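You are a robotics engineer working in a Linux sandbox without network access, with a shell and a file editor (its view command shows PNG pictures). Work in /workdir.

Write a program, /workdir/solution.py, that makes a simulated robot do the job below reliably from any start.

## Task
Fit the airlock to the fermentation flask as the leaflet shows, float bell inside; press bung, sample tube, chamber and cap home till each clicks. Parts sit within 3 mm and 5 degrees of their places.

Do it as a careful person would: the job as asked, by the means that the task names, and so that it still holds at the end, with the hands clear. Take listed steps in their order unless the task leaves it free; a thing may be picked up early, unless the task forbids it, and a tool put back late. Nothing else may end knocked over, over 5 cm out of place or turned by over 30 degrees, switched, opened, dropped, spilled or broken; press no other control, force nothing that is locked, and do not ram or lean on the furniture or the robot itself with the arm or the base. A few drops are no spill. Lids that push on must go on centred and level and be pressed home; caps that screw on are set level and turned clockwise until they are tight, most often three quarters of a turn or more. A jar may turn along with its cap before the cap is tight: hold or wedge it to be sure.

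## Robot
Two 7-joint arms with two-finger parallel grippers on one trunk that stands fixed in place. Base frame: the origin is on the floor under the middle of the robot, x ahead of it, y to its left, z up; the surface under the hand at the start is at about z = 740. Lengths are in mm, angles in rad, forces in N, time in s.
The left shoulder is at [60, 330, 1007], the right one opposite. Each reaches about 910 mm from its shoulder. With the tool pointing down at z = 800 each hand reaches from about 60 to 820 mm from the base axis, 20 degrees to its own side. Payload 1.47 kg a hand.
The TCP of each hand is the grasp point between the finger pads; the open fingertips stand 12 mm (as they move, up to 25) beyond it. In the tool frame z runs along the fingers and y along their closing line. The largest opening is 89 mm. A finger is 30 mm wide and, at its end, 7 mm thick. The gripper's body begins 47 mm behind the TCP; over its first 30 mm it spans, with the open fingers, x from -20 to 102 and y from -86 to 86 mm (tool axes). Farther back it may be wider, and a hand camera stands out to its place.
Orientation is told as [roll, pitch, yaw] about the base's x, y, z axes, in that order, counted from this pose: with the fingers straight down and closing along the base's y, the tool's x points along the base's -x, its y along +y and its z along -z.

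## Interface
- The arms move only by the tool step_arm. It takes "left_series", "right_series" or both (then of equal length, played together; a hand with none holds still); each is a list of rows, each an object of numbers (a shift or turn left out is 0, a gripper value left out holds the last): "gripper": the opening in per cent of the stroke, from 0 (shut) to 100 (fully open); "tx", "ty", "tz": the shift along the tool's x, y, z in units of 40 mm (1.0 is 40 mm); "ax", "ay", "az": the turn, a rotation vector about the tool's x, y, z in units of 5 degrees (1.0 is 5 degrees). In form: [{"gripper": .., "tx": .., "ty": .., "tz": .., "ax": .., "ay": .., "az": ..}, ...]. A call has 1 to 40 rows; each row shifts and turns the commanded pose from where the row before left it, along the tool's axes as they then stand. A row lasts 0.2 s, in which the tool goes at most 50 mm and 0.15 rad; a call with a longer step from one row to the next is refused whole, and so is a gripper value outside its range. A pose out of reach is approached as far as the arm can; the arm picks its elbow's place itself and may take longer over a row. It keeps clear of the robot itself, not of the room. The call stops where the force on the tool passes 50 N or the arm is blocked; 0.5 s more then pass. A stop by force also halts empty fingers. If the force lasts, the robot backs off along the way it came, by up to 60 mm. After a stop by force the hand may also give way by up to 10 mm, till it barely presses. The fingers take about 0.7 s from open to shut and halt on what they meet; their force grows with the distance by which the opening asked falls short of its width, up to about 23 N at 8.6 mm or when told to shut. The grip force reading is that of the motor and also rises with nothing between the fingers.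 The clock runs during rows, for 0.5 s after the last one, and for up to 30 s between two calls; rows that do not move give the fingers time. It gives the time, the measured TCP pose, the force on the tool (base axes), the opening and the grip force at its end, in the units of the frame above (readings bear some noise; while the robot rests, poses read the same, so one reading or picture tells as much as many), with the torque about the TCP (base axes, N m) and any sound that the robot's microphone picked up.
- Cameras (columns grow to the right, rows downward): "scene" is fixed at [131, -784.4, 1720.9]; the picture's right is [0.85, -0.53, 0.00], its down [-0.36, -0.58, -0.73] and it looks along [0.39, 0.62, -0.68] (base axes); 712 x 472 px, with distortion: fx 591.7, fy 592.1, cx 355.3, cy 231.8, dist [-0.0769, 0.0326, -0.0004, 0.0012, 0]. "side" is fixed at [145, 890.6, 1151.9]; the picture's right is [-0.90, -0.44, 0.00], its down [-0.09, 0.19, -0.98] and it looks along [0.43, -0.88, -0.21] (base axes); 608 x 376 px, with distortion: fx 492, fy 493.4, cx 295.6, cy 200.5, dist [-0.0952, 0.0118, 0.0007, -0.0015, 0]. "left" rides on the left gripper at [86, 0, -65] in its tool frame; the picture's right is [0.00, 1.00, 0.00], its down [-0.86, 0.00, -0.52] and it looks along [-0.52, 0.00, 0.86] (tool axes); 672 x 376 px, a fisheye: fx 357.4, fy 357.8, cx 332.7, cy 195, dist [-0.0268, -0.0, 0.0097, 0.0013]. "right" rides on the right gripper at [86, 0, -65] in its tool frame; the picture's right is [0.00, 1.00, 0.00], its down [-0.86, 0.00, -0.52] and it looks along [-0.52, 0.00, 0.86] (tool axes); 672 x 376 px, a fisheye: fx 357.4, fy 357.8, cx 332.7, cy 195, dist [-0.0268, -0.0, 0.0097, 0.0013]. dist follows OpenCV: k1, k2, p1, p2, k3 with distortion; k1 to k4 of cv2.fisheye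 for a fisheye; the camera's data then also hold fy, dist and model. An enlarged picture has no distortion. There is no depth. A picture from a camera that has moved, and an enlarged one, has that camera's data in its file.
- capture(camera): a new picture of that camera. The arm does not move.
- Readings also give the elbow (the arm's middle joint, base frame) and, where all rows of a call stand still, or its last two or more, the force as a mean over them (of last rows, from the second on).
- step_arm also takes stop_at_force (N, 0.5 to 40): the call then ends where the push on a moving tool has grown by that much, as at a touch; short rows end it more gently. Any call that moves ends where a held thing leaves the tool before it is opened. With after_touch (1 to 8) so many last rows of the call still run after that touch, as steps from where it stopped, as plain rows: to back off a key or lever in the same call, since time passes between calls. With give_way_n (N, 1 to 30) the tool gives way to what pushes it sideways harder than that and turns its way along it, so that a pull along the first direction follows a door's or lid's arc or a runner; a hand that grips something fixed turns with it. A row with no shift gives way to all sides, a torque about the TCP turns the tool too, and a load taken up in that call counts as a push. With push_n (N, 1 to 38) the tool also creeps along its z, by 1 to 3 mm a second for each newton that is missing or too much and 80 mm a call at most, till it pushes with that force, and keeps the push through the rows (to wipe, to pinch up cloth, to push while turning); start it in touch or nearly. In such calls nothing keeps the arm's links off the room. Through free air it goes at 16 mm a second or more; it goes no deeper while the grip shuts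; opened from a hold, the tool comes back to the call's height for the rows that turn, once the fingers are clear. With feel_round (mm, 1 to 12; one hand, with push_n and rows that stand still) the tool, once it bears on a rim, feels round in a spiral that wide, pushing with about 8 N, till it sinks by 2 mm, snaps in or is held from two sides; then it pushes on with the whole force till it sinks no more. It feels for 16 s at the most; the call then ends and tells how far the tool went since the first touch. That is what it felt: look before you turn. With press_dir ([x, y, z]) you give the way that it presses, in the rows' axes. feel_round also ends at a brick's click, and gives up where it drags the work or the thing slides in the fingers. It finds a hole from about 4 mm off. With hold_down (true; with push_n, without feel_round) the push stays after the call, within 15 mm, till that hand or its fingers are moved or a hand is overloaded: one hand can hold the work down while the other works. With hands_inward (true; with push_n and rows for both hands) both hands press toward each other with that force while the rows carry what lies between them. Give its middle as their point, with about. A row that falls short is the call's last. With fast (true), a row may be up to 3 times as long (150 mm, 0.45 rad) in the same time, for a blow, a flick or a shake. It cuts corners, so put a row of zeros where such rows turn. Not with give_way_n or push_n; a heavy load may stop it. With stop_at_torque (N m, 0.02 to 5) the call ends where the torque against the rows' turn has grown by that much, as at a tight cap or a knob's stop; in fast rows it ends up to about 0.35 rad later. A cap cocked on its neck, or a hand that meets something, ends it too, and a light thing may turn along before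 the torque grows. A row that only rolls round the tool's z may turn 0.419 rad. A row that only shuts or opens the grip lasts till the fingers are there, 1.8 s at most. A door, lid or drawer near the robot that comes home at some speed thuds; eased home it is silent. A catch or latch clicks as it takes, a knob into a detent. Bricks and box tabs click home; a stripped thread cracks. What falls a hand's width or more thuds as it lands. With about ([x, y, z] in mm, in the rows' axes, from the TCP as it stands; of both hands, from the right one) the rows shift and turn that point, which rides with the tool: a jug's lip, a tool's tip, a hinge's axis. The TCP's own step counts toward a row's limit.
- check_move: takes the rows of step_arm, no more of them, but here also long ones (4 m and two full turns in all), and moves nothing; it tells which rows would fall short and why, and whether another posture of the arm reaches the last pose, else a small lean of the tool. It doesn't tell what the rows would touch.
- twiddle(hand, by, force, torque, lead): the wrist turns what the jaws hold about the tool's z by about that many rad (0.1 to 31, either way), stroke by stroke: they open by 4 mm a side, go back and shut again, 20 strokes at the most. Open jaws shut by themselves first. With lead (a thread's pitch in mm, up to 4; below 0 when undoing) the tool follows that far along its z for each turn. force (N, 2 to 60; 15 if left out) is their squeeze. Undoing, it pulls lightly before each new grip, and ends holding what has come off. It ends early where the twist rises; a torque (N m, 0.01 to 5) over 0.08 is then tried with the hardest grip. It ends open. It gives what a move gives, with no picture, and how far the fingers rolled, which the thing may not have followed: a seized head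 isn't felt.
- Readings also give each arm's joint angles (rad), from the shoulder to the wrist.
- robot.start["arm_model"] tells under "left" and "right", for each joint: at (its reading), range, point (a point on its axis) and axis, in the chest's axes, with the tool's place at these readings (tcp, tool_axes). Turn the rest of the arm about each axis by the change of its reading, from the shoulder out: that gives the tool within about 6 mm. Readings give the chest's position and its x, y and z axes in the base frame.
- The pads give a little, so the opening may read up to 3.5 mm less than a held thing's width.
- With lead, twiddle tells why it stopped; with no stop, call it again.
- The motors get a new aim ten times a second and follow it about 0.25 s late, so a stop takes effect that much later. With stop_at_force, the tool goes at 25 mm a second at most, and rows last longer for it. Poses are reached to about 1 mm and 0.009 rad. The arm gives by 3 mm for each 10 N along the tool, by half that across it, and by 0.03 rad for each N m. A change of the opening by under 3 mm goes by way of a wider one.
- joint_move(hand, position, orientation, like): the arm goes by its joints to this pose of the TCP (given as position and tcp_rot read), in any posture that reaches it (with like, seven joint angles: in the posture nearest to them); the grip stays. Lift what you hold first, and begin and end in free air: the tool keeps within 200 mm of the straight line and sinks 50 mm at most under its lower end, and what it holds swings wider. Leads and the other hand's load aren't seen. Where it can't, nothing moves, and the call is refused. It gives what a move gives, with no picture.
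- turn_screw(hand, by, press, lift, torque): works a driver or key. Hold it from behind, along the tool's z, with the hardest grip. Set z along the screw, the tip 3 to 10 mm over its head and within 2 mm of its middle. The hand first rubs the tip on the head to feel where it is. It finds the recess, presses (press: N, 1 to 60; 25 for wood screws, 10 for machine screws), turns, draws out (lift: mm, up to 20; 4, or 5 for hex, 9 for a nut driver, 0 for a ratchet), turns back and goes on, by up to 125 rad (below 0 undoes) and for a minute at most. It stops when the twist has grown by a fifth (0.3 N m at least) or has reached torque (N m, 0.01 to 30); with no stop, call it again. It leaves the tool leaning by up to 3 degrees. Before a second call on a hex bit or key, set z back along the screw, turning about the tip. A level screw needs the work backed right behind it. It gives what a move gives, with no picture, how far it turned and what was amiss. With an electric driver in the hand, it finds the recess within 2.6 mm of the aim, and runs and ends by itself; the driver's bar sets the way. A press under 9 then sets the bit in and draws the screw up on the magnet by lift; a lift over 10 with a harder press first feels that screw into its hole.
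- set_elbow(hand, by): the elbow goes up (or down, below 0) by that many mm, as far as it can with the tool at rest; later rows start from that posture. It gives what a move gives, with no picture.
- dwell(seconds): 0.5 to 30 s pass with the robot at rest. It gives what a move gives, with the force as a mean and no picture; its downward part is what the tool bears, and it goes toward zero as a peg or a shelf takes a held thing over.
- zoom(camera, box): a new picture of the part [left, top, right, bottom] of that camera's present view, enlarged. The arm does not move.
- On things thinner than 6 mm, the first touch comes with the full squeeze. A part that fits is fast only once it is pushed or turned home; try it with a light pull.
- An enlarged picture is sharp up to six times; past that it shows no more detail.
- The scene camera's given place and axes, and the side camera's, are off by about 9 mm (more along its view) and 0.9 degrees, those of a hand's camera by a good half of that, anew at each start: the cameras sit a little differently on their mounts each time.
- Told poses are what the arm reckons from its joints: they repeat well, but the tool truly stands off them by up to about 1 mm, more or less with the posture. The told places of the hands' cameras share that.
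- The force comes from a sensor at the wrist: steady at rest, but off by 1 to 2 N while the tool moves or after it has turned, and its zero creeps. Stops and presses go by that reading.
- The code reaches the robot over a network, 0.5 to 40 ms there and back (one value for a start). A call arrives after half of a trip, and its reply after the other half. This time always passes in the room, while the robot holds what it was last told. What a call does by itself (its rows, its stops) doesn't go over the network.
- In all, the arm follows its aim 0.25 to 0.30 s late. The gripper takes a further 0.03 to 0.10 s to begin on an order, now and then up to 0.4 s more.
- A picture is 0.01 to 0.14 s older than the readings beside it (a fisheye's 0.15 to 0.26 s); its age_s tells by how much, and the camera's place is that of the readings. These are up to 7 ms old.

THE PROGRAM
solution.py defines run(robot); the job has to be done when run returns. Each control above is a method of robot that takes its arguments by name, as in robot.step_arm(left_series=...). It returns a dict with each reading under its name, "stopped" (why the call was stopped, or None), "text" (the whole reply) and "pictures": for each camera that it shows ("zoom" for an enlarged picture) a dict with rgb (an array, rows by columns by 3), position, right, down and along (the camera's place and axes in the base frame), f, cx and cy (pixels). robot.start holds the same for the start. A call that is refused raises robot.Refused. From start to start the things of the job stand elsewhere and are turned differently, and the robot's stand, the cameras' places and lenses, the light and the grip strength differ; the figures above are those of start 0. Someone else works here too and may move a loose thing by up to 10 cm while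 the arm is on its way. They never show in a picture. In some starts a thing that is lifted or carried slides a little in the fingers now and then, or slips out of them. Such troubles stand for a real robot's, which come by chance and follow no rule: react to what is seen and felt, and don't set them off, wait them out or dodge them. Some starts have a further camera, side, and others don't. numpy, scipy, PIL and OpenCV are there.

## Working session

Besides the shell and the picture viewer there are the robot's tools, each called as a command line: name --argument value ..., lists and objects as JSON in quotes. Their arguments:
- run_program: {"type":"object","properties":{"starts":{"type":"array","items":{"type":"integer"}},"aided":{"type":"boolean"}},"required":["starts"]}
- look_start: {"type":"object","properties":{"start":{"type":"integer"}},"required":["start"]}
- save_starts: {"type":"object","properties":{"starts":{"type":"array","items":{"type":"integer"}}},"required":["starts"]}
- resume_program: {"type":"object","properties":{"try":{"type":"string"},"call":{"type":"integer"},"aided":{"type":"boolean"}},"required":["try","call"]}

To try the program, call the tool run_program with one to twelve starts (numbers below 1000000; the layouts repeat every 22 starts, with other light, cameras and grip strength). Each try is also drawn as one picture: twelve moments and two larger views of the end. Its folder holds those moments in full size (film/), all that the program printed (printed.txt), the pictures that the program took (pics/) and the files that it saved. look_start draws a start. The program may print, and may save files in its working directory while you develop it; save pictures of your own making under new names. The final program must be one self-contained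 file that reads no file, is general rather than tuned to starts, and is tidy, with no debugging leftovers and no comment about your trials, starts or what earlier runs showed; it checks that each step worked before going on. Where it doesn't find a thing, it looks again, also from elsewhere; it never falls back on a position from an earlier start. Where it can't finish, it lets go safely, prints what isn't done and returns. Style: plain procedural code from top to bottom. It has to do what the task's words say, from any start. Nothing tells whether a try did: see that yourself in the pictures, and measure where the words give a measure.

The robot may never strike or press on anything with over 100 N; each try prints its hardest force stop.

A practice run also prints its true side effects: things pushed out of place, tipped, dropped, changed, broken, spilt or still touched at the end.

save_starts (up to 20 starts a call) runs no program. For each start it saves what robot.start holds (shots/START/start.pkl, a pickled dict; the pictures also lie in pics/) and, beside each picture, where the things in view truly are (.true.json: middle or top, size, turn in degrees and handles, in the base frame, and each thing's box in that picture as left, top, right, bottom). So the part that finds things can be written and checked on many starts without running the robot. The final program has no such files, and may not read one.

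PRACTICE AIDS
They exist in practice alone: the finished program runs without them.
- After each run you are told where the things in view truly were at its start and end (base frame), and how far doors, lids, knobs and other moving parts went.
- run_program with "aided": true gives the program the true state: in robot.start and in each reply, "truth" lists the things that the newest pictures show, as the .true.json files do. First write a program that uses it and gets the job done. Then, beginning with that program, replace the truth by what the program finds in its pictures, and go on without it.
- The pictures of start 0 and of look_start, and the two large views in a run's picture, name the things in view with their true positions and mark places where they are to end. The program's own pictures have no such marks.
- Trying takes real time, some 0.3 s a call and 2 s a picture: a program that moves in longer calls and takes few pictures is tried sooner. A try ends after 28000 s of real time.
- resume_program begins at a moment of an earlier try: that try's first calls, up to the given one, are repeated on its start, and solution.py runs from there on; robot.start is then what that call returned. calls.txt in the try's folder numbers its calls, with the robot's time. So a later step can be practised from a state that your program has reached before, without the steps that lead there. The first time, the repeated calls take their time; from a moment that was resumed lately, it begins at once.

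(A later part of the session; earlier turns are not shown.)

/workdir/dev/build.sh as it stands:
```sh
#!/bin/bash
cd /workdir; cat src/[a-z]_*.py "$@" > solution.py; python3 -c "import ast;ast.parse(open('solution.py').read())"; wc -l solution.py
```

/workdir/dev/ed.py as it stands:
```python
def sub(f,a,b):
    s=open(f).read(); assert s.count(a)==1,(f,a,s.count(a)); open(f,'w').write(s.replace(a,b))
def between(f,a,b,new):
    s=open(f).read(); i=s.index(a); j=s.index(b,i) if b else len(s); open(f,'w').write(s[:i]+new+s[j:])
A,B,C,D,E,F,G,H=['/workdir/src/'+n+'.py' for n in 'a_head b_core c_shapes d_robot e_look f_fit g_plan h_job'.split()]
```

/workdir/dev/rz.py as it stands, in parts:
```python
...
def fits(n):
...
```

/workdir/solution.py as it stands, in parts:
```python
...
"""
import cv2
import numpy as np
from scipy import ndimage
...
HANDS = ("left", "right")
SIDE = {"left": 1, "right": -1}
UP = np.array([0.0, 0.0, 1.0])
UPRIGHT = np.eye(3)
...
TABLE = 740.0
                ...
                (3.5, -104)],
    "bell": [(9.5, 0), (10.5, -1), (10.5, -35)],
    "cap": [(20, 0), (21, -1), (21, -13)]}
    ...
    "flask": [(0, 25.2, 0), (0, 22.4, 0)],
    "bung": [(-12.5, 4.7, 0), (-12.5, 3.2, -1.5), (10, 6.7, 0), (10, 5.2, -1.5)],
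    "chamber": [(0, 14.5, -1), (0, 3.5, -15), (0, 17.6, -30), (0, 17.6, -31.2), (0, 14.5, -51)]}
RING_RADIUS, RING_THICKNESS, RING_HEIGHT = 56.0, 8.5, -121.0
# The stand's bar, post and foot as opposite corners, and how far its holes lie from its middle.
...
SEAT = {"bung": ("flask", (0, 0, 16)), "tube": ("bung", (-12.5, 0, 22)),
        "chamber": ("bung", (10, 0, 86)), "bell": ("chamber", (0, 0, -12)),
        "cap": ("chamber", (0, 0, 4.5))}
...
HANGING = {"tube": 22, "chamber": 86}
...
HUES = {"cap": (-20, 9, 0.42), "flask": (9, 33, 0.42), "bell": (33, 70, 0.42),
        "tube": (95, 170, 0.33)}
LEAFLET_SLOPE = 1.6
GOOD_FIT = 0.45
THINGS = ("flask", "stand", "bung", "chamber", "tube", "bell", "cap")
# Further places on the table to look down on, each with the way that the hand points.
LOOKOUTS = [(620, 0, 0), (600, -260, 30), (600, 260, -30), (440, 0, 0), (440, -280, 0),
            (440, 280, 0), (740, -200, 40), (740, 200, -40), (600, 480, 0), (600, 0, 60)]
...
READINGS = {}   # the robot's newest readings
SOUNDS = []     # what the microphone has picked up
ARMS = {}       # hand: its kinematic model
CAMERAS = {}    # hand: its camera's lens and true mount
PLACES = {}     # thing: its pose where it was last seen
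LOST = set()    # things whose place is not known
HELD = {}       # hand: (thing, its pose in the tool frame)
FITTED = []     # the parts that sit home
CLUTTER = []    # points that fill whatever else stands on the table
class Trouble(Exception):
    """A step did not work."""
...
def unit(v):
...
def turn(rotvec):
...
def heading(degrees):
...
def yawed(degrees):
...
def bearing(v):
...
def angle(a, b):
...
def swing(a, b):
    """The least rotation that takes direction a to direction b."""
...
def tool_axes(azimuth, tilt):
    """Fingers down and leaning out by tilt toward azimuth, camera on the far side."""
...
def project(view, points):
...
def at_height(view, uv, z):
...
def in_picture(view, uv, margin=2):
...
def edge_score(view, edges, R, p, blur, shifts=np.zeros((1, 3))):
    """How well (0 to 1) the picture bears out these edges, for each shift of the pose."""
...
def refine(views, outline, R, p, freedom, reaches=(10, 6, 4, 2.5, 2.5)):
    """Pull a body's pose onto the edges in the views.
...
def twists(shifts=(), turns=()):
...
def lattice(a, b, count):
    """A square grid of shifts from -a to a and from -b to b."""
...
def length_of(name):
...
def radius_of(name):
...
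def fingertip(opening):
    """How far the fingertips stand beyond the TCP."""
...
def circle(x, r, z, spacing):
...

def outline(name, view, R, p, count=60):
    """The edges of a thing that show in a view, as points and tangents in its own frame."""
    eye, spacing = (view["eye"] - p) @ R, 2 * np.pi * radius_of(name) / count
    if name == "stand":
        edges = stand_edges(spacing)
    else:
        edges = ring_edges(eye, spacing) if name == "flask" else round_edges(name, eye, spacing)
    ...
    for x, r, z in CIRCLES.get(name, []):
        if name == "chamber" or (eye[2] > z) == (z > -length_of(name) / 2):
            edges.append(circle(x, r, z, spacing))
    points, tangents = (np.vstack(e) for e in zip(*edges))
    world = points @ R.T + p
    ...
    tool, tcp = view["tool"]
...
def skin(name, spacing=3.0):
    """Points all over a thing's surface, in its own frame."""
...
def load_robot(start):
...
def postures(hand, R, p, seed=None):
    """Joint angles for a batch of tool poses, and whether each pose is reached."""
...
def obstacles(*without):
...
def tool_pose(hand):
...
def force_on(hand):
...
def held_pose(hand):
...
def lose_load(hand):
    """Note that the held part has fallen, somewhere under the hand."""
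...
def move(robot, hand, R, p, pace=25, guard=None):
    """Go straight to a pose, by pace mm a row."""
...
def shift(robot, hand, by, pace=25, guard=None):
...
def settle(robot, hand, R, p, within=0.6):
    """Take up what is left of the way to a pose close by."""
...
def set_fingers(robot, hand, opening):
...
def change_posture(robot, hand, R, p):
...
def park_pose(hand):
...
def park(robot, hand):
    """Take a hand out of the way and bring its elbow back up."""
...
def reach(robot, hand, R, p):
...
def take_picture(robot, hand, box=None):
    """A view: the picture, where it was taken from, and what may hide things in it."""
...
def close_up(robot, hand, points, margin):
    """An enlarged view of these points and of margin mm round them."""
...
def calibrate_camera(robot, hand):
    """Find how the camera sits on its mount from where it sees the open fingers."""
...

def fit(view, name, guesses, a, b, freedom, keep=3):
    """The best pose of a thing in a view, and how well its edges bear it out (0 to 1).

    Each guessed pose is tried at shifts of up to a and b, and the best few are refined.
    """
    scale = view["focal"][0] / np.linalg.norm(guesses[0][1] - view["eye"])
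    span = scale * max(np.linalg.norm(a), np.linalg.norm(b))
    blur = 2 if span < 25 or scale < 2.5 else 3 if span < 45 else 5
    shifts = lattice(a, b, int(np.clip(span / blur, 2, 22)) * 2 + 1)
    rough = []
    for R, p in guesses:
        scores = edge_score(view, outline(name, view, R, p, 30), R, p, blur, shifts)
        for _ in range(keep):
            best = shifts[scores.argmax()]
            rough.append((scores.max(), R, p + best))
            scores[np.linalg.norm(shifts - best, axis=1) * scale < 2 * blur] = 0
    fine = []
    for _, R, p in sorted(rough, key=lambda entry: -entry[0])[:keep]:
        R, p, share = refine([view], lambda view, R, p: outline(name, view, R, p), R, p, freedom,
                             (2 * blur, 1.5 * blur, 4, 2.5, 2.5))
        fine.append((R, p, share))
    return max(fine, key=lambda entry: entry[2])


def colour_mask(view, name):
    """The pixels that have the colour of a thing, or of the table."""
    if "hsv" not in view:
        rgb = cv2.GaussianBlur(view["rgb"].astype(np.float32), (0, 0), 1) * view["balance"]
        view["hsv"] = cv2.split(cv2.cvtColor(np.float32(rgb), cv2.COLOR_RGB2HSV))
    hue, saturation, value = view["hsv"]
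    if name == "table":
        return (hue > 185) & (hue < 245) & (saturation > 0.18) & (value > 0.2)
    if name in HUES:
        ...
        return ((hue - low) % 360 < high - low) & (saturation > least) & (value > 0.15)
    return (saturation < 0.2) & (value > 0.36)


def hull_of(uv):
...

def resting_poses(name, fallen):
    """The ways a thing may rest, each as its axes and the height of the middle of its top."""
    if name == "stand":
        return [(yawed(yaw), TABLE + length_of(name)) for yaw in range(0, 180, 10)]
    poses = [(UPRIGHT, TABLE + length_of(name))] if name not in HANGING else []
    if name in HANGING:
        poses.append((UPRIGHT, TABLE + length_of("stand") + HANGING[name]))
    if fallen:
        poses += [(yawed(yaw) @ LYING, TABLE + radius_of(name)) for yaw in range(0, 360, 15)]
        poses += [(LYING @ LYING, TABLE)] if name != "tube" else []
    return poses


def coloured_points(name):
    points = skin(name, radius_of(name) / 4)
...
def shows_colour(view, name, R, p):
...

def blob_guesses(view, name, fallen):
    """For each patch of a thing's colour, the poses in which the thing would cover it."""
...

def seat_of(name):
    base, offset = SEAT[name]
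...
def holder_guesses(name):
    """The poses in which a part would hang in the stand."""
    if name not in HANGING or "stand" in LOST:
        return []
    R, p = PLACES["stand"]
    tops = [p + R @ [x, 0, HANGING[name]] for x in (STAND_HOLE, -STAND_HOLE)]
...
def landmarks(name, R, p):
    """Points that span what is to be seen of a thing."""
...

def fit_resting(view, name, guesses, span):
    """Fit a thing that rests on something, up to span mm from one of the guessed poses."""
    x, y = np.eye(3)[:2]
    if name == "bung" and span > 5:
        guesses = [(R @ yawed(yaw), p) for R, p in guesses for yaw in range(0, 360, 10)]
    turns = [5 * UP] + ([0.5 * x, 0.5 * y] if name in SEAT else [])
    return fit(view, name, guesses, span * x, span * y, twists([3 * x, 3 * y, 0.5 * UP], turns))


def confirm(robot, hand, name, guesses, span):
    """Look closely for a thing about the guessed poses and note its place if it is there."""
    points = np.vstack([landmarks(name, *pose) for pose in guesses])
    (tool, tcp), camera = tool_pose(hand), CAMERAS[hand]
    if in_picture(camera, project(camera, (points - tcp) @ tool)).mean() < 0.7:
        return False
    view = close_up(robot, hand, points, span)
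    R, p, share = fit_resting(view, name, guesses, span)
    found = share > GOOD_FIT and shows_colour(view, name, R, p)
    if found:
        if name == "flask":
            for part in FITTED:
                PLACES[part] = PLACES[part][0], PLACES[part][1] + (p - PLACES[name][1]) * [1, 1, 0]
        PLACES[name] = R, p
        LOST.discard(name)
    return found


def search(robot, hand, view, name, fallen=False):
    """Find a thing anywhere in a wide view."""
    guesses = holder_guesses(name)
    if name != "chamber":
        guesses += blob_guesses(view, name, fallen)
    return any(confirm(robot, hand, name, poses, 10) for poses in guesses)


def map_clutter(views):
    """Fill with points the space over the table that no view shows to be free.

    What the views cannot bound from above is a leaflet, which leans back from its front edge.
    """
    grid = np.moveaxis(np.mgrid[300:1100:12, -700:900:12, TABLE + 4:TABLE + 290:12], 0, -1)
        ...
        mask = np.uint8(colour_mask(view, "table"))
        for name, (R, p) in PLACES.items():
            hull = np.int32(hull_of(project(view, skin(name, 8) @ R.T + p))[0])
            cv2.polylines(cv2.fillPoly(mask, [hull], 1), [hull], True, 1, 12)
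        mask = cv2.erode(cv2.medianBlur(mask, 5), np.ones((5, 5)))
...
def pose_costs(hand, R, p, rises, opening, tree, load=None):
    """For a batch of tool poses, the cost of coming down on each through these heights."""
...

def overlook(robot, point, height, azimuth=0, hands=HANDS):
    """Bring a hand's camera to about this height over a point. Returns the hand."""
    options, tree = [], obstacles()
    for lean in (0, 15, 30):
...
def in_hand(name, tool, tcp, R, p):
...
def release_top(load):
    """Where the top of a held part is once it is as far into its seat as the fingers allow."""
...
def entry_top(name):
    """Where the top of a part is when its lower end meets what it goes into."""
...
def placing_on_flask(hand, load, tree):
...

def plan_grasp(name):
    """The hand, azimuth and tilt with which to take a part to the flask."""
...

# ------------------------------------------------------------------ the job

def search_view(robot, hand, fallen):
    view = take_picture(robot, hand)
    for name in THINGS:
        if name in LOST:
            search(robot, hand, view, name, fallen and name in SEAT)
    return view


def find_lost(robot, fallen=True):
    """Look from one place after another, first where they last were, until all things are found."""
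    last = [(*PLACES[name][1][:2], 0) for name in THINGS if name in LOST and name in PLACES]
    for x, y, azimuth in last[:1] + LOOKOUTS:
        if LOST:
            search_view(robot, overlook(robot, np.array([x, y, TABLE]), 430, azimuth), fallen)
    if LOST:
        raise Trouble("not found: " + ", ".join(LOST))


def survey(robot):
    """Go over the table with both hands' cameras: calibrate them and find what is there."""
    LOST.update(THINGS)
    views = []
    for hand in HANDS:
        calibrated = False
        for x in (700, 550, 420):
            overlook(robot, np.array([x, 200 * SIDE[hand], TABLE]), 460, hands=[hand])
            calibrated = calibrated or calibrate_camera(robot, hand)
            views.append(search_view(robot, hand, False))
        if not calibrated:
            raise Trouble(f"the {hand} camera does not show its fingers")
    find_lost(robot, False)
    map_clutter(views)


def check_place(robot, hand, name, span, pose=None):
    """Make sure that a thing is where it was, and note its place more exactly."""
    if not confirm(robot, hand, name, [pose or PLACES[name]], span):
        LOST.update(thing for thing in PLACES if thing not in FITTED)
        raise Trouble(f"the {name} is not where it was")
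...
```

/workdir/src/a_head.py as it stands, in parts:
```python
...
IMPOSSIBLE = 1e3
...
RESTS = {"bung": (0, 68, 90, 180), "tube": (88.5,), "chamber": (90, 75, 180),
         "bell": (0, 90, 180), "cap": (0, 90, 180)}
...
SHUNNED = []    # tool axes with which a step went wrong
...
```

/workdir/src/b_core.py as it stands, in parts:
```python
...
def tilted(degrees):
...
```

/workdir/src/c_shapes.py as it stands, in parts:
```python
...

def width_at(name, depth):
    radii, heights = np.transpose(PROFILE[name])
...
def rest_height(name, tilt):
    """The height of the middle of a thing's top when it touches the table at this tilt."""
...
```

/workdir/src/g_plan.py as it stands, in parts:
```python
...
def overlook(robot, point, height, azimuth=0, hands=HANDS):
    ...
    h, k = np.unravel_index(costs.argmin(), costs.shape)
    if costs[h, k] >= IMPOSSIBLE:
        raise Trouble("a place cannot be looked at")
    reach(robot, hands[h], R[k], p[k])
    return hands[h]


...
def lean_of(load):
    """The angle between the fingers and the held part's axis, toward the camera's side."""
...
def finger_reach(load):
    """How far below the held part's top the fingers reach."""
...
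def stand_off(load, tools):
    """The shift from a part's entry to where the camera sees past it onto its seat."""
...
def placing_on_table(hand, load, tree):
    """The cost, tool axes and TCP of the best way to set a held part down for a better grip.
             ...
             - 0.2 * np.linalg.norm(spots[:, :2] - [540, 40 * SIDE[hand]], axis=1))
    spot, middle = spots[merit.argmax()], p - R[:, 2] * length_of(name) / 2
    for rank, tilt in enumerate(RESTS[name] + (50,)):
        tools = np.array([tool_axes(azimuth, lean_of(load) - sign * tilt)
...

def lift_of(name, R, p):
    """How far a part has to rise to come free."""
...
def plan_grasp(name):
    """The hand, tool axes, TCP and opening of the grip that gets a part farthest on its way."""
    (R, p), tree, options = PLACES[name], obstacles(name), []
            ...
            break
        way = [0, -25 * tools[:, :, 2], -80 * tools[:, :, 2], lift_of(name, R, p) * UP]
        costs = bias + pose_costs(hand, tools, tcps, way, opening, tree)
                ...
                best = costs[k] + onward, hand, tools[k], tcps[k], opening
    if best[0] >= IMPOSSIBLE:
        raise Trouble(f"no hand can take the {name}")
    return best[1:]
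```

View /workdir/dev/m.png

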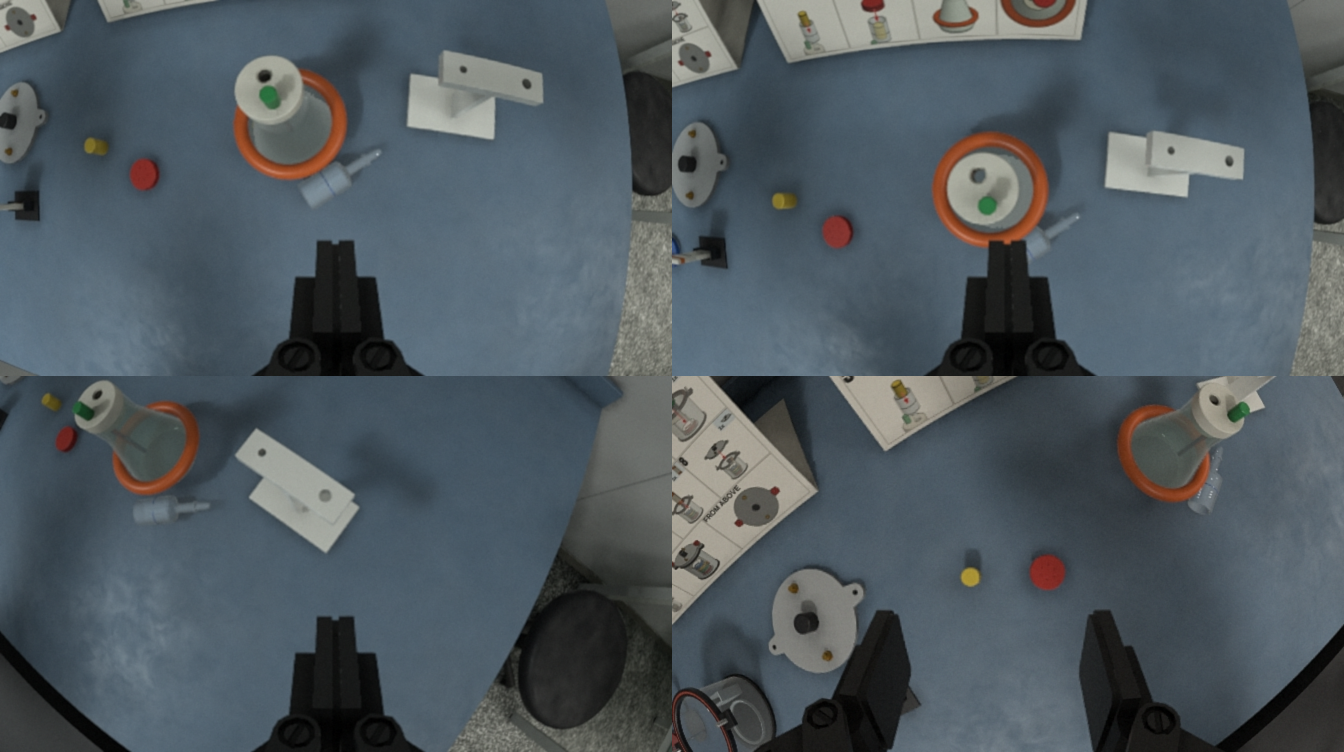

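```bash
cd /workdir && cat > /tmp/ed1.py <<'EOF'
exec(open('/workdir/dev/ed.py').read())
# ---- constants
sub(A,'''    "bung": [(-12.5, 4.7, 0), (-12.5, 3.2, -1.5), (10, 6.7, 0), (10, 5.2, -1.5)],
    "chamber": [(0, 14.5, -1), (0, 3.5, -15), (0, 17.6, -30), (0, 17.6, -31.2), (0, 14.5, -51)]}
''','''    "bung": [(-12.5, 4.7, 0), (-12.5, 3.2, -1.5), (10, 6.7, 0), (10, 5.2, -1.5),
             (-12.5, 3.2, -32), (10, 5.2, -32)],
    "chamber": [(0, 14.5, -1), (0, 3.5, -15), (0, 17.6, -30), (0, 17.6, -31.2), (0, 14.5, -51)]}
''')
sub(A,'"bell": [(9.5, 0), (10.5, -1), (10.5, -35)]','"bell": [(9.5, 0), (10.5, -1), (10.5, -2.5), (10.5, -35)]')
sub(A,'GOOD_FIT = 0.45\n','GOOD_FIT = 0.45\nATTEMPTS = 12\n')
sub(C,'''def outline(name, view, R, p, count=60):''','''def outline(name, view, R, p, count=60, holes=True):''')
sub(C,'''        if name == "chamber" or (eye[2] > z) == (z > -length_of(name) / 2):
''','''        facing = (eye[2] > z) == (z > -length_of(name) / 2)
        if (facing or name == "chamber") and (holes or x == 0):
''')
sub(C,'''def width_at(name, depth):''','''def middle_of(name, R, p):
    return p - R[:, 2] * length_of(name) / 2


def width_at(name, depth):''')

between(F,'def fit(view','def colour_mask','''def fit(view, name, guesses, a, b, freedom, keep=3):
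    """The best pose of a thing in a view, and how well its edges bear it out (0 to 1).

    Each guessed pose is tried at shifts of up to a and b, and the best few are refined.
    freedom(R) gives the twists that the pose may then make.
    """
    scale = view["focal"][0] / np.linalg.norm(guesses[0][1] - view["eye"])
    span = scale * max(np.linalg.norm(a), np.linalg.norm(b))
    blur = 2 if span < 25 or scale < 2.5 else 3 if span < 45 else 5
    shifts = lattice(a, b, int(np.clip(span / blur, 2, 22)) * 2 + 1)
    rough = []
    for R, p in guesses:
        scores = edge_score(view, outline(name, view, R, p, 30, False), R, p, blur, shifts)
        for _ in range(keep):
            best = shifts[scores.argmax()]
            rough.append((scores.max(), R, p + best))
            scores[np.linalg.norm(shifts - best, axis=1) * scale < 2 * blur] = 0
    fine, edges = [], partial(outline, name)
    for _, R, p in sorted(rough, key=lambda entry: -entry[0])[:keep] + [(0, *guesses[0])]:
        R, p, share = refine([view], partial(edges, holes=False), R, p, freedom(R),
                             (2 * blur, 1.5 * blur, 4, 2.5, 2.5))
        fine.append((R, p, share))
    R, p, share = max(fine, key=lambda entry: entry[2])
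    if name == "bung":
        R = max((R @ yawed(spin) for spin in range(0, 360, 6)),
                key=lambda R: edge_score(view, edges(view, R, p), R, p, 3)[0])
        return refine([view], edges, R, p, np.vstack([freedom(R), twists(turns=[5 * R[:, 2]])]),
                      (6, 4, 2.5, 2.5))
    return R, p, share


''')
sub(A,'import cv2\n','from functools import partial\n\nimport cv2\n')
sub(F,'''    return (saturation < 0.2) & (value > 0.36)
''','''    if name == "chamber":
        ground = cv2.morphologyEx(cv2.blur(value, (5, 5)), cv2.MORPH_OPEN, np.ones((51, 51)))
        return (hue > 185) & (hue < 245) & (saturation > 0.1) & (value > 1.17 * ground)
    return (saturation < 0.2) & (value > 0.36)
''')
between(F,'def resting_poses','def coloured_points','''def resting_poses(name, fallen):
    """The ways a thing may rest, each as its axes and the height of the middle of its top."""
    if name == "stand":
        return [(yawed(yaw), TABLE + length_of(name)) for yaw in range(0, 180, 10)]
    poses = [(UPRIGHT, TABLE + length_of("stand") + HANGING[name])] if name == "tube" else []
    for tilt in RESTS.get(name, [0]):
        if fallen or tilt == 0:
            yaws = range(0, 360, 4 if name in HANGING else 12) if tilt % 180 else [0]
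            poses += [(yawed(yaw) @ tilted(tilt), rest_height(name, tilt)) for yaw in yaws]
    return poses


''')
between(F,'def blob_guesses','def seat_of','''def silhouette(view, name, R, p):
    return np.int32(hull_of(project(view, skin(name, 8) @ R.T + p))[0])


def blob_guesses(view, name, fallen):
    """For each patch of a thing's colour on the table, the poses in which the thing would cover it."""
    points, rests = coloured_points(name), resting_poses(name, fallen)
    mask, ground = np.uint8(colour_mask(view, name)), np.uint8(colour_mask(view, "table"))
    for other, pose in view["things"].items():
        cv2.fillPoly(ground, [silhouette(view, other, *pose)], 1)
        if name not in HUES:
            for uv in np.int32(project(view, skin(other) @ pose[0].T + pose[1])):
                cv2.circle(mask, uv.tolist(), 3, 0, -1)
    mask = cv2.morphologyEx(mask, cv2.MORPH_OPEN, np.ones((3, 3)))
    middle, clutter, found = points.mean(axis=0), obstacles(*PLACES), []
    for contour in cv2.findContours(mask, cv2.RETR_EXTERNAL, cv2.CHAIN_APPROX_NONE)[0]:
        hull, area, centre = hull_of(contour)
        around = contour[:, 0] + 6 * unit(contour[:, 0] - centre)
        around = np.int32(around[in_picture(view, around)])
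        if area < 20 or ground[around[:, 1], around[:, 0]].sum() < len(contour) / 5:
            continue
        poses = []
        for R, z in rests:
            level = z + R[2] @ middle
            p = at_height(view, centre, level) - R @ middle
            model, size, offset = hull_of(project(view, points @ R.T + p))
            p = p + at_height(view, centre, level) - at_height(view, offset, level)
            common = cv2.intersectConvexConvex(hull, model + np.float32(centre - offset))[0]
            poses.append((common / (area + size - common), R, p))
            if not 0.1 < area / size < 5:
                break
        best, R, p = max(poses, key=lambda pose: pose[0], default=(0, UPRIGHT, UP))
        best -= 0.4 * (clutter.query(R @ middle + p)[0] < 12)
        if best > 0.4:
            poses.sort(key=lambda pose: -pose[0])
            found.append((best, [(R, p) for overlap, R, p in poses if overlap > 0.8 * poses[0][0]]))
    return [poses for _, poses in sorted(found, key=lambda entry: -entry[0])[:3]]


''')
between(F,'def fit_resting','def map_clutter','''def fit_resting(view, name, guesses, span):
    """Fit a thing that rests on something, up to span mm from one of the guessed poses."""
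    x, y = np.eye(3)[:2]

    def freedom(R):
        give = 0.5 if abs(R[2, 2]) > 0.99 else 2
        tips = [give * x, give * y] if name in SEAT else []
        return twists([3 * x, 3 * y, give * UP], [5 * UP] + tips)

    return fit(view, name, guesses, span * x, span * y, freedom)


def in_sight(hand, points):
    (tool, tcp), camera = tool_pose(hand), CAMERAS[hand]
    return in_picture(camera, project(camera, (points - tcp) @ tool)).mean() > 0.7


def look_for(robot, hand, name, guesses, span):
    """Look closely for a thing about the guessed poses. Returns its pose and how well it fits."""
    points = np.vstack([landmarks(name, *pose) for pose in guesses])
    if not in_sight(hand, points):
        return *guesses[0], 0
    view = close_up(robot, hand, points, span)
    R, p, share = fit_resting(view, name, guesses, span)
    return R, p, share * shows_colour(view, name, R, p)


def note_place(name, R, p):
    """Note where a thing is. The parts that sit on it go along."""
    PLACES[name] = R, p
    LOST.discard(name)
    for part in FITTED:
        if SEAT[part][0] == name:
            note_place(part, PLACES[part][0], seat_of(part))


def search(robot, hand, view, name, fallen):
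    """Find a thing anywhere in a wide view."""
    found = []
    for guesses in holder_guesses(name) + blob_guesses(view, name, fallen):
        R, p, share = look_for(robot, hand, name, guesses, 10)
        if fallen and share > 0.3:
            R, p, share = look_for(robot, hand, name, [(R, p)], 4)
        found.append((share, R, p))
        if share > 0.75:
            break
    share, R, p = max(found, key=lambda entry: entry[0], default=(0, None, None))
    if share > GOOD_FIT:
        note_place(name, R, p)


''')
sub(F,'''        for name, (R, p) in PLACES.items():
            hull = np.int32(hull_of(project(view, skin(name, 8) @ R.T + p))[0])
''','''        for name, (R, p) in PLACES.items():
            hull = silhouette(view, name, R, p)
''')
sub(F,'''    """The poses in which a part would hang in the stand."""
    if name not in HANGING or "stand" in LOST:
        return []
''','''    """The poses in which a part would hang in the stand."""
    if name not in HANGING or "stand" in LOST:
        return []
''')

sub(G,'''    spot, middle = spots[merit.argmax()], p - R[:, 2] * length_of(name) / 2
''','''    spot, middle = spots[merit.argmax()], middle_of(name, R, p)
''')
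sub(G,'''    """The hand, tool axes, TCP and opening of the grip that gets a part farthest on its way."""''',
'''    """The hand, tool axes, TCP and opening of the grip that gets a part farthest, if there is any."""''')
between(G,'    if best[0] >= IMPOSSIBLE:\n        raise Trouble(f"no hand',None,'''    return best[1:]


def plan_push(name):
    """The hand, tool axes, TCP and shift with which shut fingertips push a part into the open."""
    (R, p), tree, options = PLACES[name], obstacles(name), []
    points, middle = skin(name, 5) @ R.T + p, middle_of(name, R, p)
    for azimuth in range(0, 360, 15):
        way = heading(azimuth)
        room = [tree.query(points + d * way)[0].min() for d in (0, 10, 30, PUSH)]
        if min(room[1:]) >= min(room[0], 10) - 1.5:
            in_line = points[np.abs((points - middle) @ np.cross(way, UP)) < 15]
            tip = middle + way * (((in_line - middle) @ way).min() - 15)
            merit = min(room[3], 60) / 10 - np.linalg.norm((middle + PUSH * way)[:2] - [560, 0]) / 50
            for spin in (90, -90):
                for tilt in (0, 25, -25, 50):
                    tool = tool_axes(azimuth + spin, tilt)
                    tip[2] = TABLE + 4 + 15 * abs(tool[2, 0])
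                    options.append((tool, tip - fingertip(0) * tool[:, 2], PUSH * way, merit))
    if options:
        tools, tcps, pushes, merits = map(np.array, zip(*options))
        costs = np.array([pose_costs(hand, tools, tcps, [0, 60 * UP, pushes], 0, tree) for hand in HANDS])
        h, k = np.unravel_index((costs - merits).argmin(), costs.shape)
        if costs[h, k] < IMPOSSIBLE:
            return HANDS[h], tools[k], tcps[k], pushes[k]
    raise Trouble(f"no hand can get at the {name}")


def plan_press(name, opening):
    """The hand, tool axes and TCP with which the fingertips come down on a part's top."""
    tools = np.array([tool_axes(azimuth, 0) for azimuth in range(0, 360, 15)])
    tcps = np.tile(PLACES[name][1] + (fingertip(opening) + 5) * UP, (len(tools), 1))
    costs = np.array([pose_costs(hand, tools, tcps, [0, 50 * UP], opening, obstacles())
                      for hand in HANDS])
    h, k = np.unravel_index(costs.argmin(), costs.shape)
    if costs[h, k] >= IMPOSSIBLE:
        raise Trouble(f"no hand can press on the {name}")
    return HANDS[h], tools[k], tcps[k]
''')
sub(A,'ATTEMPTS = 12\n','ATTEMPTS = 12\nPUSH = 70\n')

open(H,'w').write('''

# ------------------------------------------------------------------ the job

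def search_view(robot, hand, fallen):
    view = take_picture(robot, hand)
    for name in THINGS:
        if name in LOST:
            view["things"] = {other: PLACES[other] for other in PLACES if other not in LOST}
            search(robot, hand, view, name, fallen and name in SEAT)
    return view


def find_lost(robot, fallen=True):
    """Look from one place after another, first where they last were, until all things are found."""
    last = [PLACES[name][1][:2] for name in THINGS if name in LOST and name in PLACES]
    for x, y, azimuth in [(*spot, turned) for spot in last[:1] for turned in (0, 90, -90)] + LOOKOUTS:
        if LOST:
            hand = overlook(robot, np.array([x, y, TABLE]), azimuth)
            if hand:
                search_view(robot, hand, fallen)
    if LOST:
        raise Trouble("not found: " + ", ".join(LOST))


def survey(robot):
    """Go over the table with both hands' cameras: calibrate them and find what is there."""
    LOST.update(THINGS)
    views = []
    for hand in HANDS:
        calibrated = False
        for x in (700, 550, 420):
            if overlook(robot, np.array([x, 200 * SIDE[hand], TABLE]), 0, [hand], 460):
                calibrated = calibrated or calibrate_camera(robot, hand)
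                views.append(search_view(robot, hand, False))
        if not calibrated:
            raise Trouble(f"the {hand} camera does not show its fingers")
    find_lost(robot, False)
    map_clutter(views)


def check_place(robot, hand, name, span):
    """Make sure that a thing is where it was, and note its place more exactly."""
    for wide in (span, span + 12):
        R, p, share = look_for(robot, hand, name, [PLACES[name]], wide)
        if share > GOOD_FIT:
            return note_place(name, R, p)
    if name in FITTED:
        LOST.add("flask")
    elif name == "stand" or hangs(name):
        LOST.update(["stand"] + [part for part in HANGING if hangs(part)])
    else:
        LOST.add(name)
    raise Trouble(f"the {name} is not where it was")


def see_load(hand, view, slack):
    """Note how the held part sits in the fingers, which may be up to slack mm off."""
    name, (tool, tcp), (R, p) = HELD[hand][0], tool_pose(hand), held_pose(hand)
    pivot = tcp + tool[:, 2] * (fingertip(READINGS[hand + "_opening"]) - 6)
    axis, across, aside = R[:, 2], tool[:, 1], unit(np.cross(R[:, 2], tool[:, 1]))
    tips = [turn(np.radians(a) * across) for a in sorted(range(-slack, slack + 1), key=abs)]
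    freedom = twists([3 * axis, across, 3 * aside], [3 * across, aside])
    R, p, share = fit(view, name, [(tip @ R, pivot + tip @ (p - pivot)) for tip in tips],
                      slack * axis, slack / 2 * aside, lambda R: freedom)
    if share > GOOD_FIT:
        HELD[hand] = in_hand(name, tool, tcp, R, p)
    return share > GOOD_FIT


def check_grip(robot, hand):
    name = HELD[hand][0]
    if abs(READINGS[hand + "_opening"] - 2 * radius_of(name)) > 4.5:
        lose_load(hand)
        set_fingers(robot, hand, READINGS[hand + "_opening"] + 12)
        raise Trouble(f"the {name} is not in the fingers")


def check_load(robot, hand):
    """Make sure that the fingers still hold their part, and see how it sits."""
    name, (R, p) = HELD[hand][0], held_pose(hand)
    view = close_up(robot, hand, skin(name, 6) @ R.T + p, 6)
    check_grip(robot, hand)
    if not see_load(hand, view, 4) and not see_load(hand, view, 14):
        raise Trouble(f"the {name} cannot be made out in the fingers")


def look_before(robot, hand, name):
    """From above, make sure that a part and the tall things round it are where they were."""
    if overlook(robot, np.r_[middle_of(name, *PLACES[name])[:2], TABLE], 0, [hand]):
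        for thing in ("flask", "stand"):
            if in_sight(hand, landmarks(thing, *PLACES[thing])):
                check_place(robot, hand, thing, 10)


def push_clear(robot, name):
    """Push a part that cannot be gripped where it lies into the open."""
    hand, tool, tcp, push = plan_push(name)
    set_fingers(robot, hand, 0)
    reach(robot, hand, tool, tcp + 60 * UP)
    LOST.add(name)
    if not move(robot, hand, tool, tcp, 5, guard=5):
        move(robot, hand, tool, tcp + push, 4, guard=5)
    shift(robot, hand, 60 * UP, 12)


def pick_up(robot, name, hand, tool, tcp, opening):
    """Close a hand on a part, looking at it on the way, and lift it."""
    R0, p0 = PLACES[name]
    set_fingers(robot, hand, opening)
    look_before(robot, hand, name)
    reach(robot, hand, tool, tcp - 80 * tool[:, 2])
    for back, span in ((25, 10), (0, 5), (0, 4)):
        check_place(robot, hand, name, span)
        R, p = PLACES[name]
        spin = swing(R0[:, 2], R[:, 2])
        aim = spin @ tool, p + spin @ (tcp - p0 - back * tool[:, 2])
        if move(robot, hand, *aim, 5, guard=6):
            SHUNNED.append(tool)
            LOST.add(name)
            raise Trouble(f"the hand met something on its way to the {name}")
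    settle(robot, hand, *aim)
    set_fingers(robot, hand, 0)
    height = lift_of(name)
    HELD[hand] = in_hand(name, *tool_pose(hand), *PLACES.pop(name))
    check_grip(robot, hand)
    if shift(robot, hand, height * UP, 5, guard=8):
        SHUNNED.append(tool)
        move(robot, hand, *aim, 5, guard=8)
        LOST.add(let_go(robot, hand))
        raise Trouble(f"the {name} does not come free")
    check_load(robot, hand)


def let_go(robot, hand):
    """Open the fingers and raise them. Returns the part that they held."""
    name = HELD[hand][0]
    PLACES[name] = held_pose(hand)
    del HELD[hand]
    set_fingers(robot, hand, READINGS[hand + "_opening"] + 12)
    shift(robot, hand, 50 * UP, 12)
    return name


def lay_down(robot, hand):
    """Set the held part down on open table."""
    cost, tool, tcp = placing_on_table(hand, HELD[hand], obstacles())
    if cost >= IMPOSSIBLE:
        raise Trouble(f"there is no place to set the {HELD[hand][0]} down")
    reach(robot, hand, tool, tcp + 50 * UP)
    name, (R, p) = HELD[hand][0], held_pose(hand)
    lowest = (skin(name) @ R.T + p)[:, 2].min()
    shift(robot, hand, (TABLE - lowest) * UP, 4, guard=3)
    LOST.add(let_go(robot, hand))


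def bring_to(robot, hand, top):
    """Bring the held part upright to where its top is at this point."""
    (tool, tcp), (R, p) = tool_pose(hand), held_pose(hand)
    righting = swing(R[:, 2], UP)
    aim = righting @ tool, top + righting @ (tcp - p)
    if move(robot, hand, *aim, 5, guard=6):
        SHUNNED.append(tool)
        raise Trouble(f"the {HELD[hand][0]} met something over the flask")
    return aim


def line_up(robot, hand, tool):
    """Carry the held part to the flask and bring it upright just over its seat."""
    name, aside = HELD[hand][0], stand_off(HELD[hand], tool)
    base, over = SEAT[name][0], (30 if name == "chamber" else 8) * UP
    reach(robot, hand, tool, entry_top(name) + aside - tool @ HELD[hand][2])
    check_load(robot, hand)
    for thing in dict.fromkeys(["flask", base]):
        check_place(robot, hand, thing, 10)
    near = (5 + radius_of(name) / 2 + max(lean_of(HELD[hand]) - 20, 0) / 2) * unit(aside * [1, 1, 0])
    bring_to(robot, hand, entry_top(name) + over + near)
    check_load(robot, hand)
    check_place(robot, hand, base, 3)
    bring_to(robot, hand, entry_top(name) + over)
    settle(robot, hand, *bring_to(robot, hand, entry_top(name) + 4 * UP))


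def clicked():
    return any("snap" in sound or "click" in sound for sound in SOUNDS)


def bear_down(robot, hand, rest, steps):
    """Push down in small steps until there is a click or the push is firm."""
    for _ in range(steps):
        if not clicked() and (force_on(hand) - rest)[2] < 28:
            shift(robot, hand, -1.5 * UP)


def insert(robot, hand):
    """Lower the held part into its seat, press it if the grip allows, and let go."""
    name, goal, rest = HELD[hand][0], release_top(HELD[hand]), force_on(hand)
    shift(robot, hand, (goal - held_pose(hand)[1]) * UP, 4, guard=6)
    if held_pose(hand)[1][2] > goal[2] + 6:
        SHUNNED.append(tool_pose(hand)[0])
        raise Trouble(f"the {name} met something on its way in")
    if goal[2] < seat_of(name)[2] + 1:
        bear_down(robot, hand, rest, 10)
    if name == "bell":
        settle(robot, hand, *bring_to(robot, hand, goal))
    let_go(robot, hand)
    PLACES[name] = UPRIGHT, seat_of(name)
    check_place(robot, hand, name, 6)


def press_home(robot, name):
    """Press a part that stands in its seat home with the fingertips."""
    opening = max(2 * radius_of(name) - 12, 0)
    hand, tool, tcp = plan_press(name, opening)
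    set_fingers(robot, hand, opening)
    reach(robot, hand, tool, tcp + 50 * UP)
    before, rest = PLACES[name][1], force_on(hand)
    check_place(robot, hand, name, 6)
    settle(robot, hand, tool, tcp + PLACES[name][1] - before)
    shift(robot, hand, (seat_of(name)[2] - before[2] - 8) * UP, 3, guard=6)
    bear_down(robot, hand, rest, 12)
    shift(robot, hand, 60 * UP, 12)
    PLACES[name] = UPRIGHT, seat_of(name)
    check_place(robot, hand, name, 6)


def in_seat(name, within):
    """Whether a part stands upright in its seat, at most so far above its place."""
    if name in LOST or name not in PLACES:
        return False
    R, p = PLACES[name]
    miss = p - seat_of(name)
    return angle(R[:, 2], UP) < 6 and np.hypot(*miss[:2]) < 5 and -5 < miss[2] < within


def back_off(robot):
    """Raise the hands straight up, clear of all that stands on the table."""
    for hand in HANDS:
        R, p = tool_pose(hand)
        places = p + np.arange(10, 300, 10)[:, None] * UP
        reached = postures(hand, np.tile(R, (len(places), 1, 1)), places)[1]
        places = places[np.cumprod(reached & (places[:, 2] < 1100)) > 0]
        if len(places):
            move(robot, hand, R, places[-1], 15)


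def advance(robot, name):
    """Take a part as far toward its seat as one grip gets it. Returns whether it sits home."""
    find_lost(robot)
    if not HELD and not in_seat(name, 25):
        grasp = plan_grasp(name)
        if not grasp:
            return push_clear(robot, name)
        pick_up(robot, name, *grasp)
    for hand in list(HELD):
        cost, tool = placing_on_flask(hand, HELD[hand], obstacles())
        if cost >= IMPOSSIBLE:
            return lay_down(robot, hand)
        line_up(robot, hand, tool)
        insert(robot, hand)
    if name != "bell" and not clicked() and in_seat(name, 25):
        press_home(robot, name)
    return in_seat(name, 4) and (name == "bell" or clicked())


def assemble(robot, name):
    SOUNDS.clear()
    SHUNNED.clear()
    for _ in range(ATTEMPTS):
        try:
            if advance(robot, name):
                return FITTED.append(name)
        except (Trouble, robot.Refused) as trouble:
            print(f"{name}: {trouble}")
            back_off(robot)
    raise Trouble(f"the {name} would not go in")


def run(robot):
    load_robot(robot.start)
    try:
        for hand in HANDS:
            change_posture(robot, hand, *park_pose(hand))
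        survey(robot)
        for name in SEAT:
            assemble(robot, name)
    except (Trouble, robot.Refused) as trouble:
        print("Not done:", ", ".join(name for name in SEAT if name not in FITTED), "-", trouble)
    try:
        for hand in list(HELD):
            lay_down(robot, hand)
        for hand in HANDS:
            park(robot, hand)
    except (Trouble, robot.Refused) as trouble:
        print("The hands are not put away:", trouble)
''')
between(G,'def overlook(','    options, tree','''def overlook(robot, point, azimuth, hands=HANDS, height=430):
    """Bring a hand's camera to about this height over a point. Returns the hand, if one can."""
''')
sub(G,'''    if costs[h, k] >= IMPOSSIBLE:
        raise Trouble("a place cannot be looked at")
    reach(robot, hands[h], R[k], p[k])
    return hands[h]
''','''    if costs[h, k] < IMPOSSIBLE:
        reach(robot, hands[h], R[k], p[k])
        return hands[h]
''')
between(G,'def lift_of','def plan_grasp','''def hangs(name):
    """Whether a part hangs in the stand."""
    return (name in HANGING and name in PLACES and name not in FITTED
            and PLACES[name][1][2] > TABLE + length_of("stand"))


def lift_of(name):
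    """How far a part has to rise to come free."""
    return length_of(name) - HANGING[name] + 25 if hangs(name) else 50


''')
sub(G,'lift_of(name, R, p) * UP','lift_of(name) * UP')
EOF
python3 /tmp/ed1.py && cat > dev/hooks.py <<'EOF'


# ======================= development hooks
import pickle,time,traceback
np.set_printoptions(precision=1,suppress=True,linewidth=200)
TRUE={}; SHOT=[0]; FITS=[]; CALLS=[0]; LAST={}
LOGF=open('log.txt','w')
def say(*a): print(f"[{READINGS['time_s']:.0f}|{CALLS[0]}]",*a,flush=True,file=LOGF)
_act=act
def act(robot,control,**k):
    CALLS[0]+=1
    r=_act(robot,control,**k)
    if control in('capture','zoom'):
        TRUE.clear()
        for t in r.get('truth') or []:
            n=t['name'].split()[-1]
            if t['name']!='sachet stand' and n in THINGS:
                TRUE[n]=t
                if n in LAST and n in PLACES and n not in FITTED and np.linalg.norm(np.subtract(t['centre'],LAST[n][1]))>6 and LAST[n][2]: say('   MOVED',n,LAST[n][:2],'->',t['centre'],t.get('tilt'))
                LAST[n]=(CALLS[0],t['centre'],n in PLACES or not PLACES)
    if r.get('heard'): say('   HEARD',r['heard'])
    if r.get('stopped'): say('   STOP',r['stopped'][:80],np.array(r['left_wrist_force']),np.array(r['right_wrist_force']))
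    if 'short' in r['text']: say('   SHORT',[l for l in r['text'].split('\n') if 'short' in l])
    return r
def packed(view):
    v={k:x for k,x in view.items() if isinstance(k,str) and k!='hsv'}; v['rgb']=cv2.imencode('.jpg',v['rgb'],[1,95])[1]; v['things']=dict(v['things']); return v
_fit=fit
def fit(view,name,guesses,a,b,freedom,**k):
    t0=time.process_time()
    R,p,share=_fit(view,name,guesses,a,b,freedom,**k)
    im=np.clip(view['rgb'][:,:,::-1]*1.3,0,255).astype(np.uint8).copy()
    P,T=outline(name,view,R,p,90)
    if len(P):
        for u,v in project(view,P@R.T+p): cv2.circle(im,(int(u*8),int(v*8)),9,(0,255,255),-1,cv2.LINE_AA,3)
    SHOT[0]+=1; cv2.putText(im,f'{SHOT[0]} {name} {share:.2f}',(5,25),0,.8,(255,255,255),2); cv2.imwrite(f'f{SHOT[0]:03d}_{name}.jpg',im)
    pickle.dump((packed(view),name,guesses,(a,b),dict(HELD),(R,p,share),TRUE.get(name)),open(f'f{SHOT[0]:03d}.pkl','wb'))
    e=''
    if name in TRUE:
        c=p-R[:,2]*length_of(name)/2; e=f"err {c-TRUE[name]['centre']} tilt {TRUE[name].get('tilt')}"
    g=guesses[0]
    say(f"   fit{SHOT[0]} {name} {share:.2f} n{len(P)} {p} d{p-g[1]} tilt {angle(R[:,2],UP):.1f} {e} cpu {time.process_time()-t0:.1f}")
    return R,p,share
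_search=search
def search(robot,hand,view,name,fallen):
    if fallen: pickle.dump((packed(view),name,dict(PLACES),set(LOST),list(CLUTTER),TRUE.get(name)),open(f'w{CALLS[0]:03d}_{name}.pkl','wb'))
    return _search(robot,hand,view,name,fallen)
def traced(f):
    def g(*a,**k):
        t0=time.process_time()
        try: r=f(*a,**k)
        except Trouble as e:
            say('TROUBLE in',f.__name__,e); raise
        x=r if isinstance(r,(str,bool)) else ''
        if f.__name__=='plan_grasp' and r:
            ld=in_hand(a[0],r[1],r[2],*PLACES[a[0]]); x=f"{r[0]} az {bearing(np.cross(UP,r[1][:,1])):.0f} tilt {angle(r[1][:,2],-UP):.0f} lean {lean_of(ld):.0f} reach {finger_reach(ld):.0f} open {r[3]:.0f}"
        say(f.__name__,[x for x in a if isinstance(x,str)],'->',x,f'cpu {time.process_time()-t0:.1f}')
        return r
    return g
for n in 'calibrate_camera survey plan_grasp pick_up push_clear line_up press_home insert assemble lay_down'.split():
    if n in globals(): globals()[n]=traced(globals()[n])
_follow=follow
def follow(robot,hand,poses,guard=None):
    r=_follow(robot,hand,poses,guard)
    if hand in HELD and (len(poses)<=2 or guard): say('      top',held_pose(hand)[1],'F',force_on(hand),READINGS[hand+'_opening'])
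    elif guard: say('      tcp',tool_pose(hand)[1],'miss',tool_pose(hand)[1]-poses[-1][1],'F',force_on(hand),'q',np.array(READINGS[hand+'_joint angles']))
    return r
_find_lost=find_lost
def find_lost(robot,*a,**k):
    pickle.dump((READINGS['time_s'],ARMS,{h:{k:v for k,v in c.items()} for h,c in CAMERAS.items()},PLACES,LOST,HELD,FITTED,CLUTTER),open(f'state{CALLS[0]:03d}.pkl','wb'))
    return _find_lost(robot,*a,**k)
_run=run
def run(robot):
    try: _run(robot)
    except Exception: say(traceback.format_exc()); raise
    say('END',FITTED,f'cpu {time.process_time():.0f}')

    print('RESULT',FITTED)
EOF
dev/build.sh dev/hooks.py; python3 -m pyflakes solution.py 2>&1 | head
```

```text
1560 solution.py
python3.13: No module named pyflakes
```

```bash
cd /workdir && cat > dev/drop.py <<'EOF'


# forced drops (development only)
DROPPED=set(); RNG=[]
DROP_PARTS=("bung","tube","chamber","bell","cap")
_pick_up=pick_up
def pick_up(robot,name,hand,*a):
    _pick_up(robot,name,hand,*a)
    if not RNG: RNG.append(np.random.default_rng(int(abs(robot.start['left_position'][0]*1000+robot.start['right_position'][1]*10))+SALT))
    rng=RNG[0]
    if name in DROPPED or name not in DROP_PARTS: return
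    DROPPED.add(name)
    tool,tcp=tool_pose(hand); tree=obstacles()
    for _ in range(60):
        R=tool_axes(bearing(np.cross(UP,tool[:,1]))+rng.uniform(-40,40),rng.uniform(-45,75))
        lean=angle((R@HELD[hand][1])[:,2],UP)
        p=np.array([rng.uniform(480,680),tcp[1]+rng.uniform(-130,130),TABLE+length_of(name)+rng.uniform(40,150)])
        if lean>15 and pose_costs(hand,R[None],p[None],[0,50*UP],60,tree,HELD[hand])[0]<6 and tree.query(p*[1,1,0]+[0,0,760])[0]>35: break
    else: return
    reach(robot,hand,R,p)
    say('FORCED DROP',name,p,f'lean {lean:.0f}')
    set_fingers(robot,hand,READINGS[hand+'_opening']+15)
    lose_load(hand)
    raise Trouble('forced drop')
SALT=0
EOF
dev/build.sh dev/hooks.py dev/drop.py
```

```text
1585 solution.py
```

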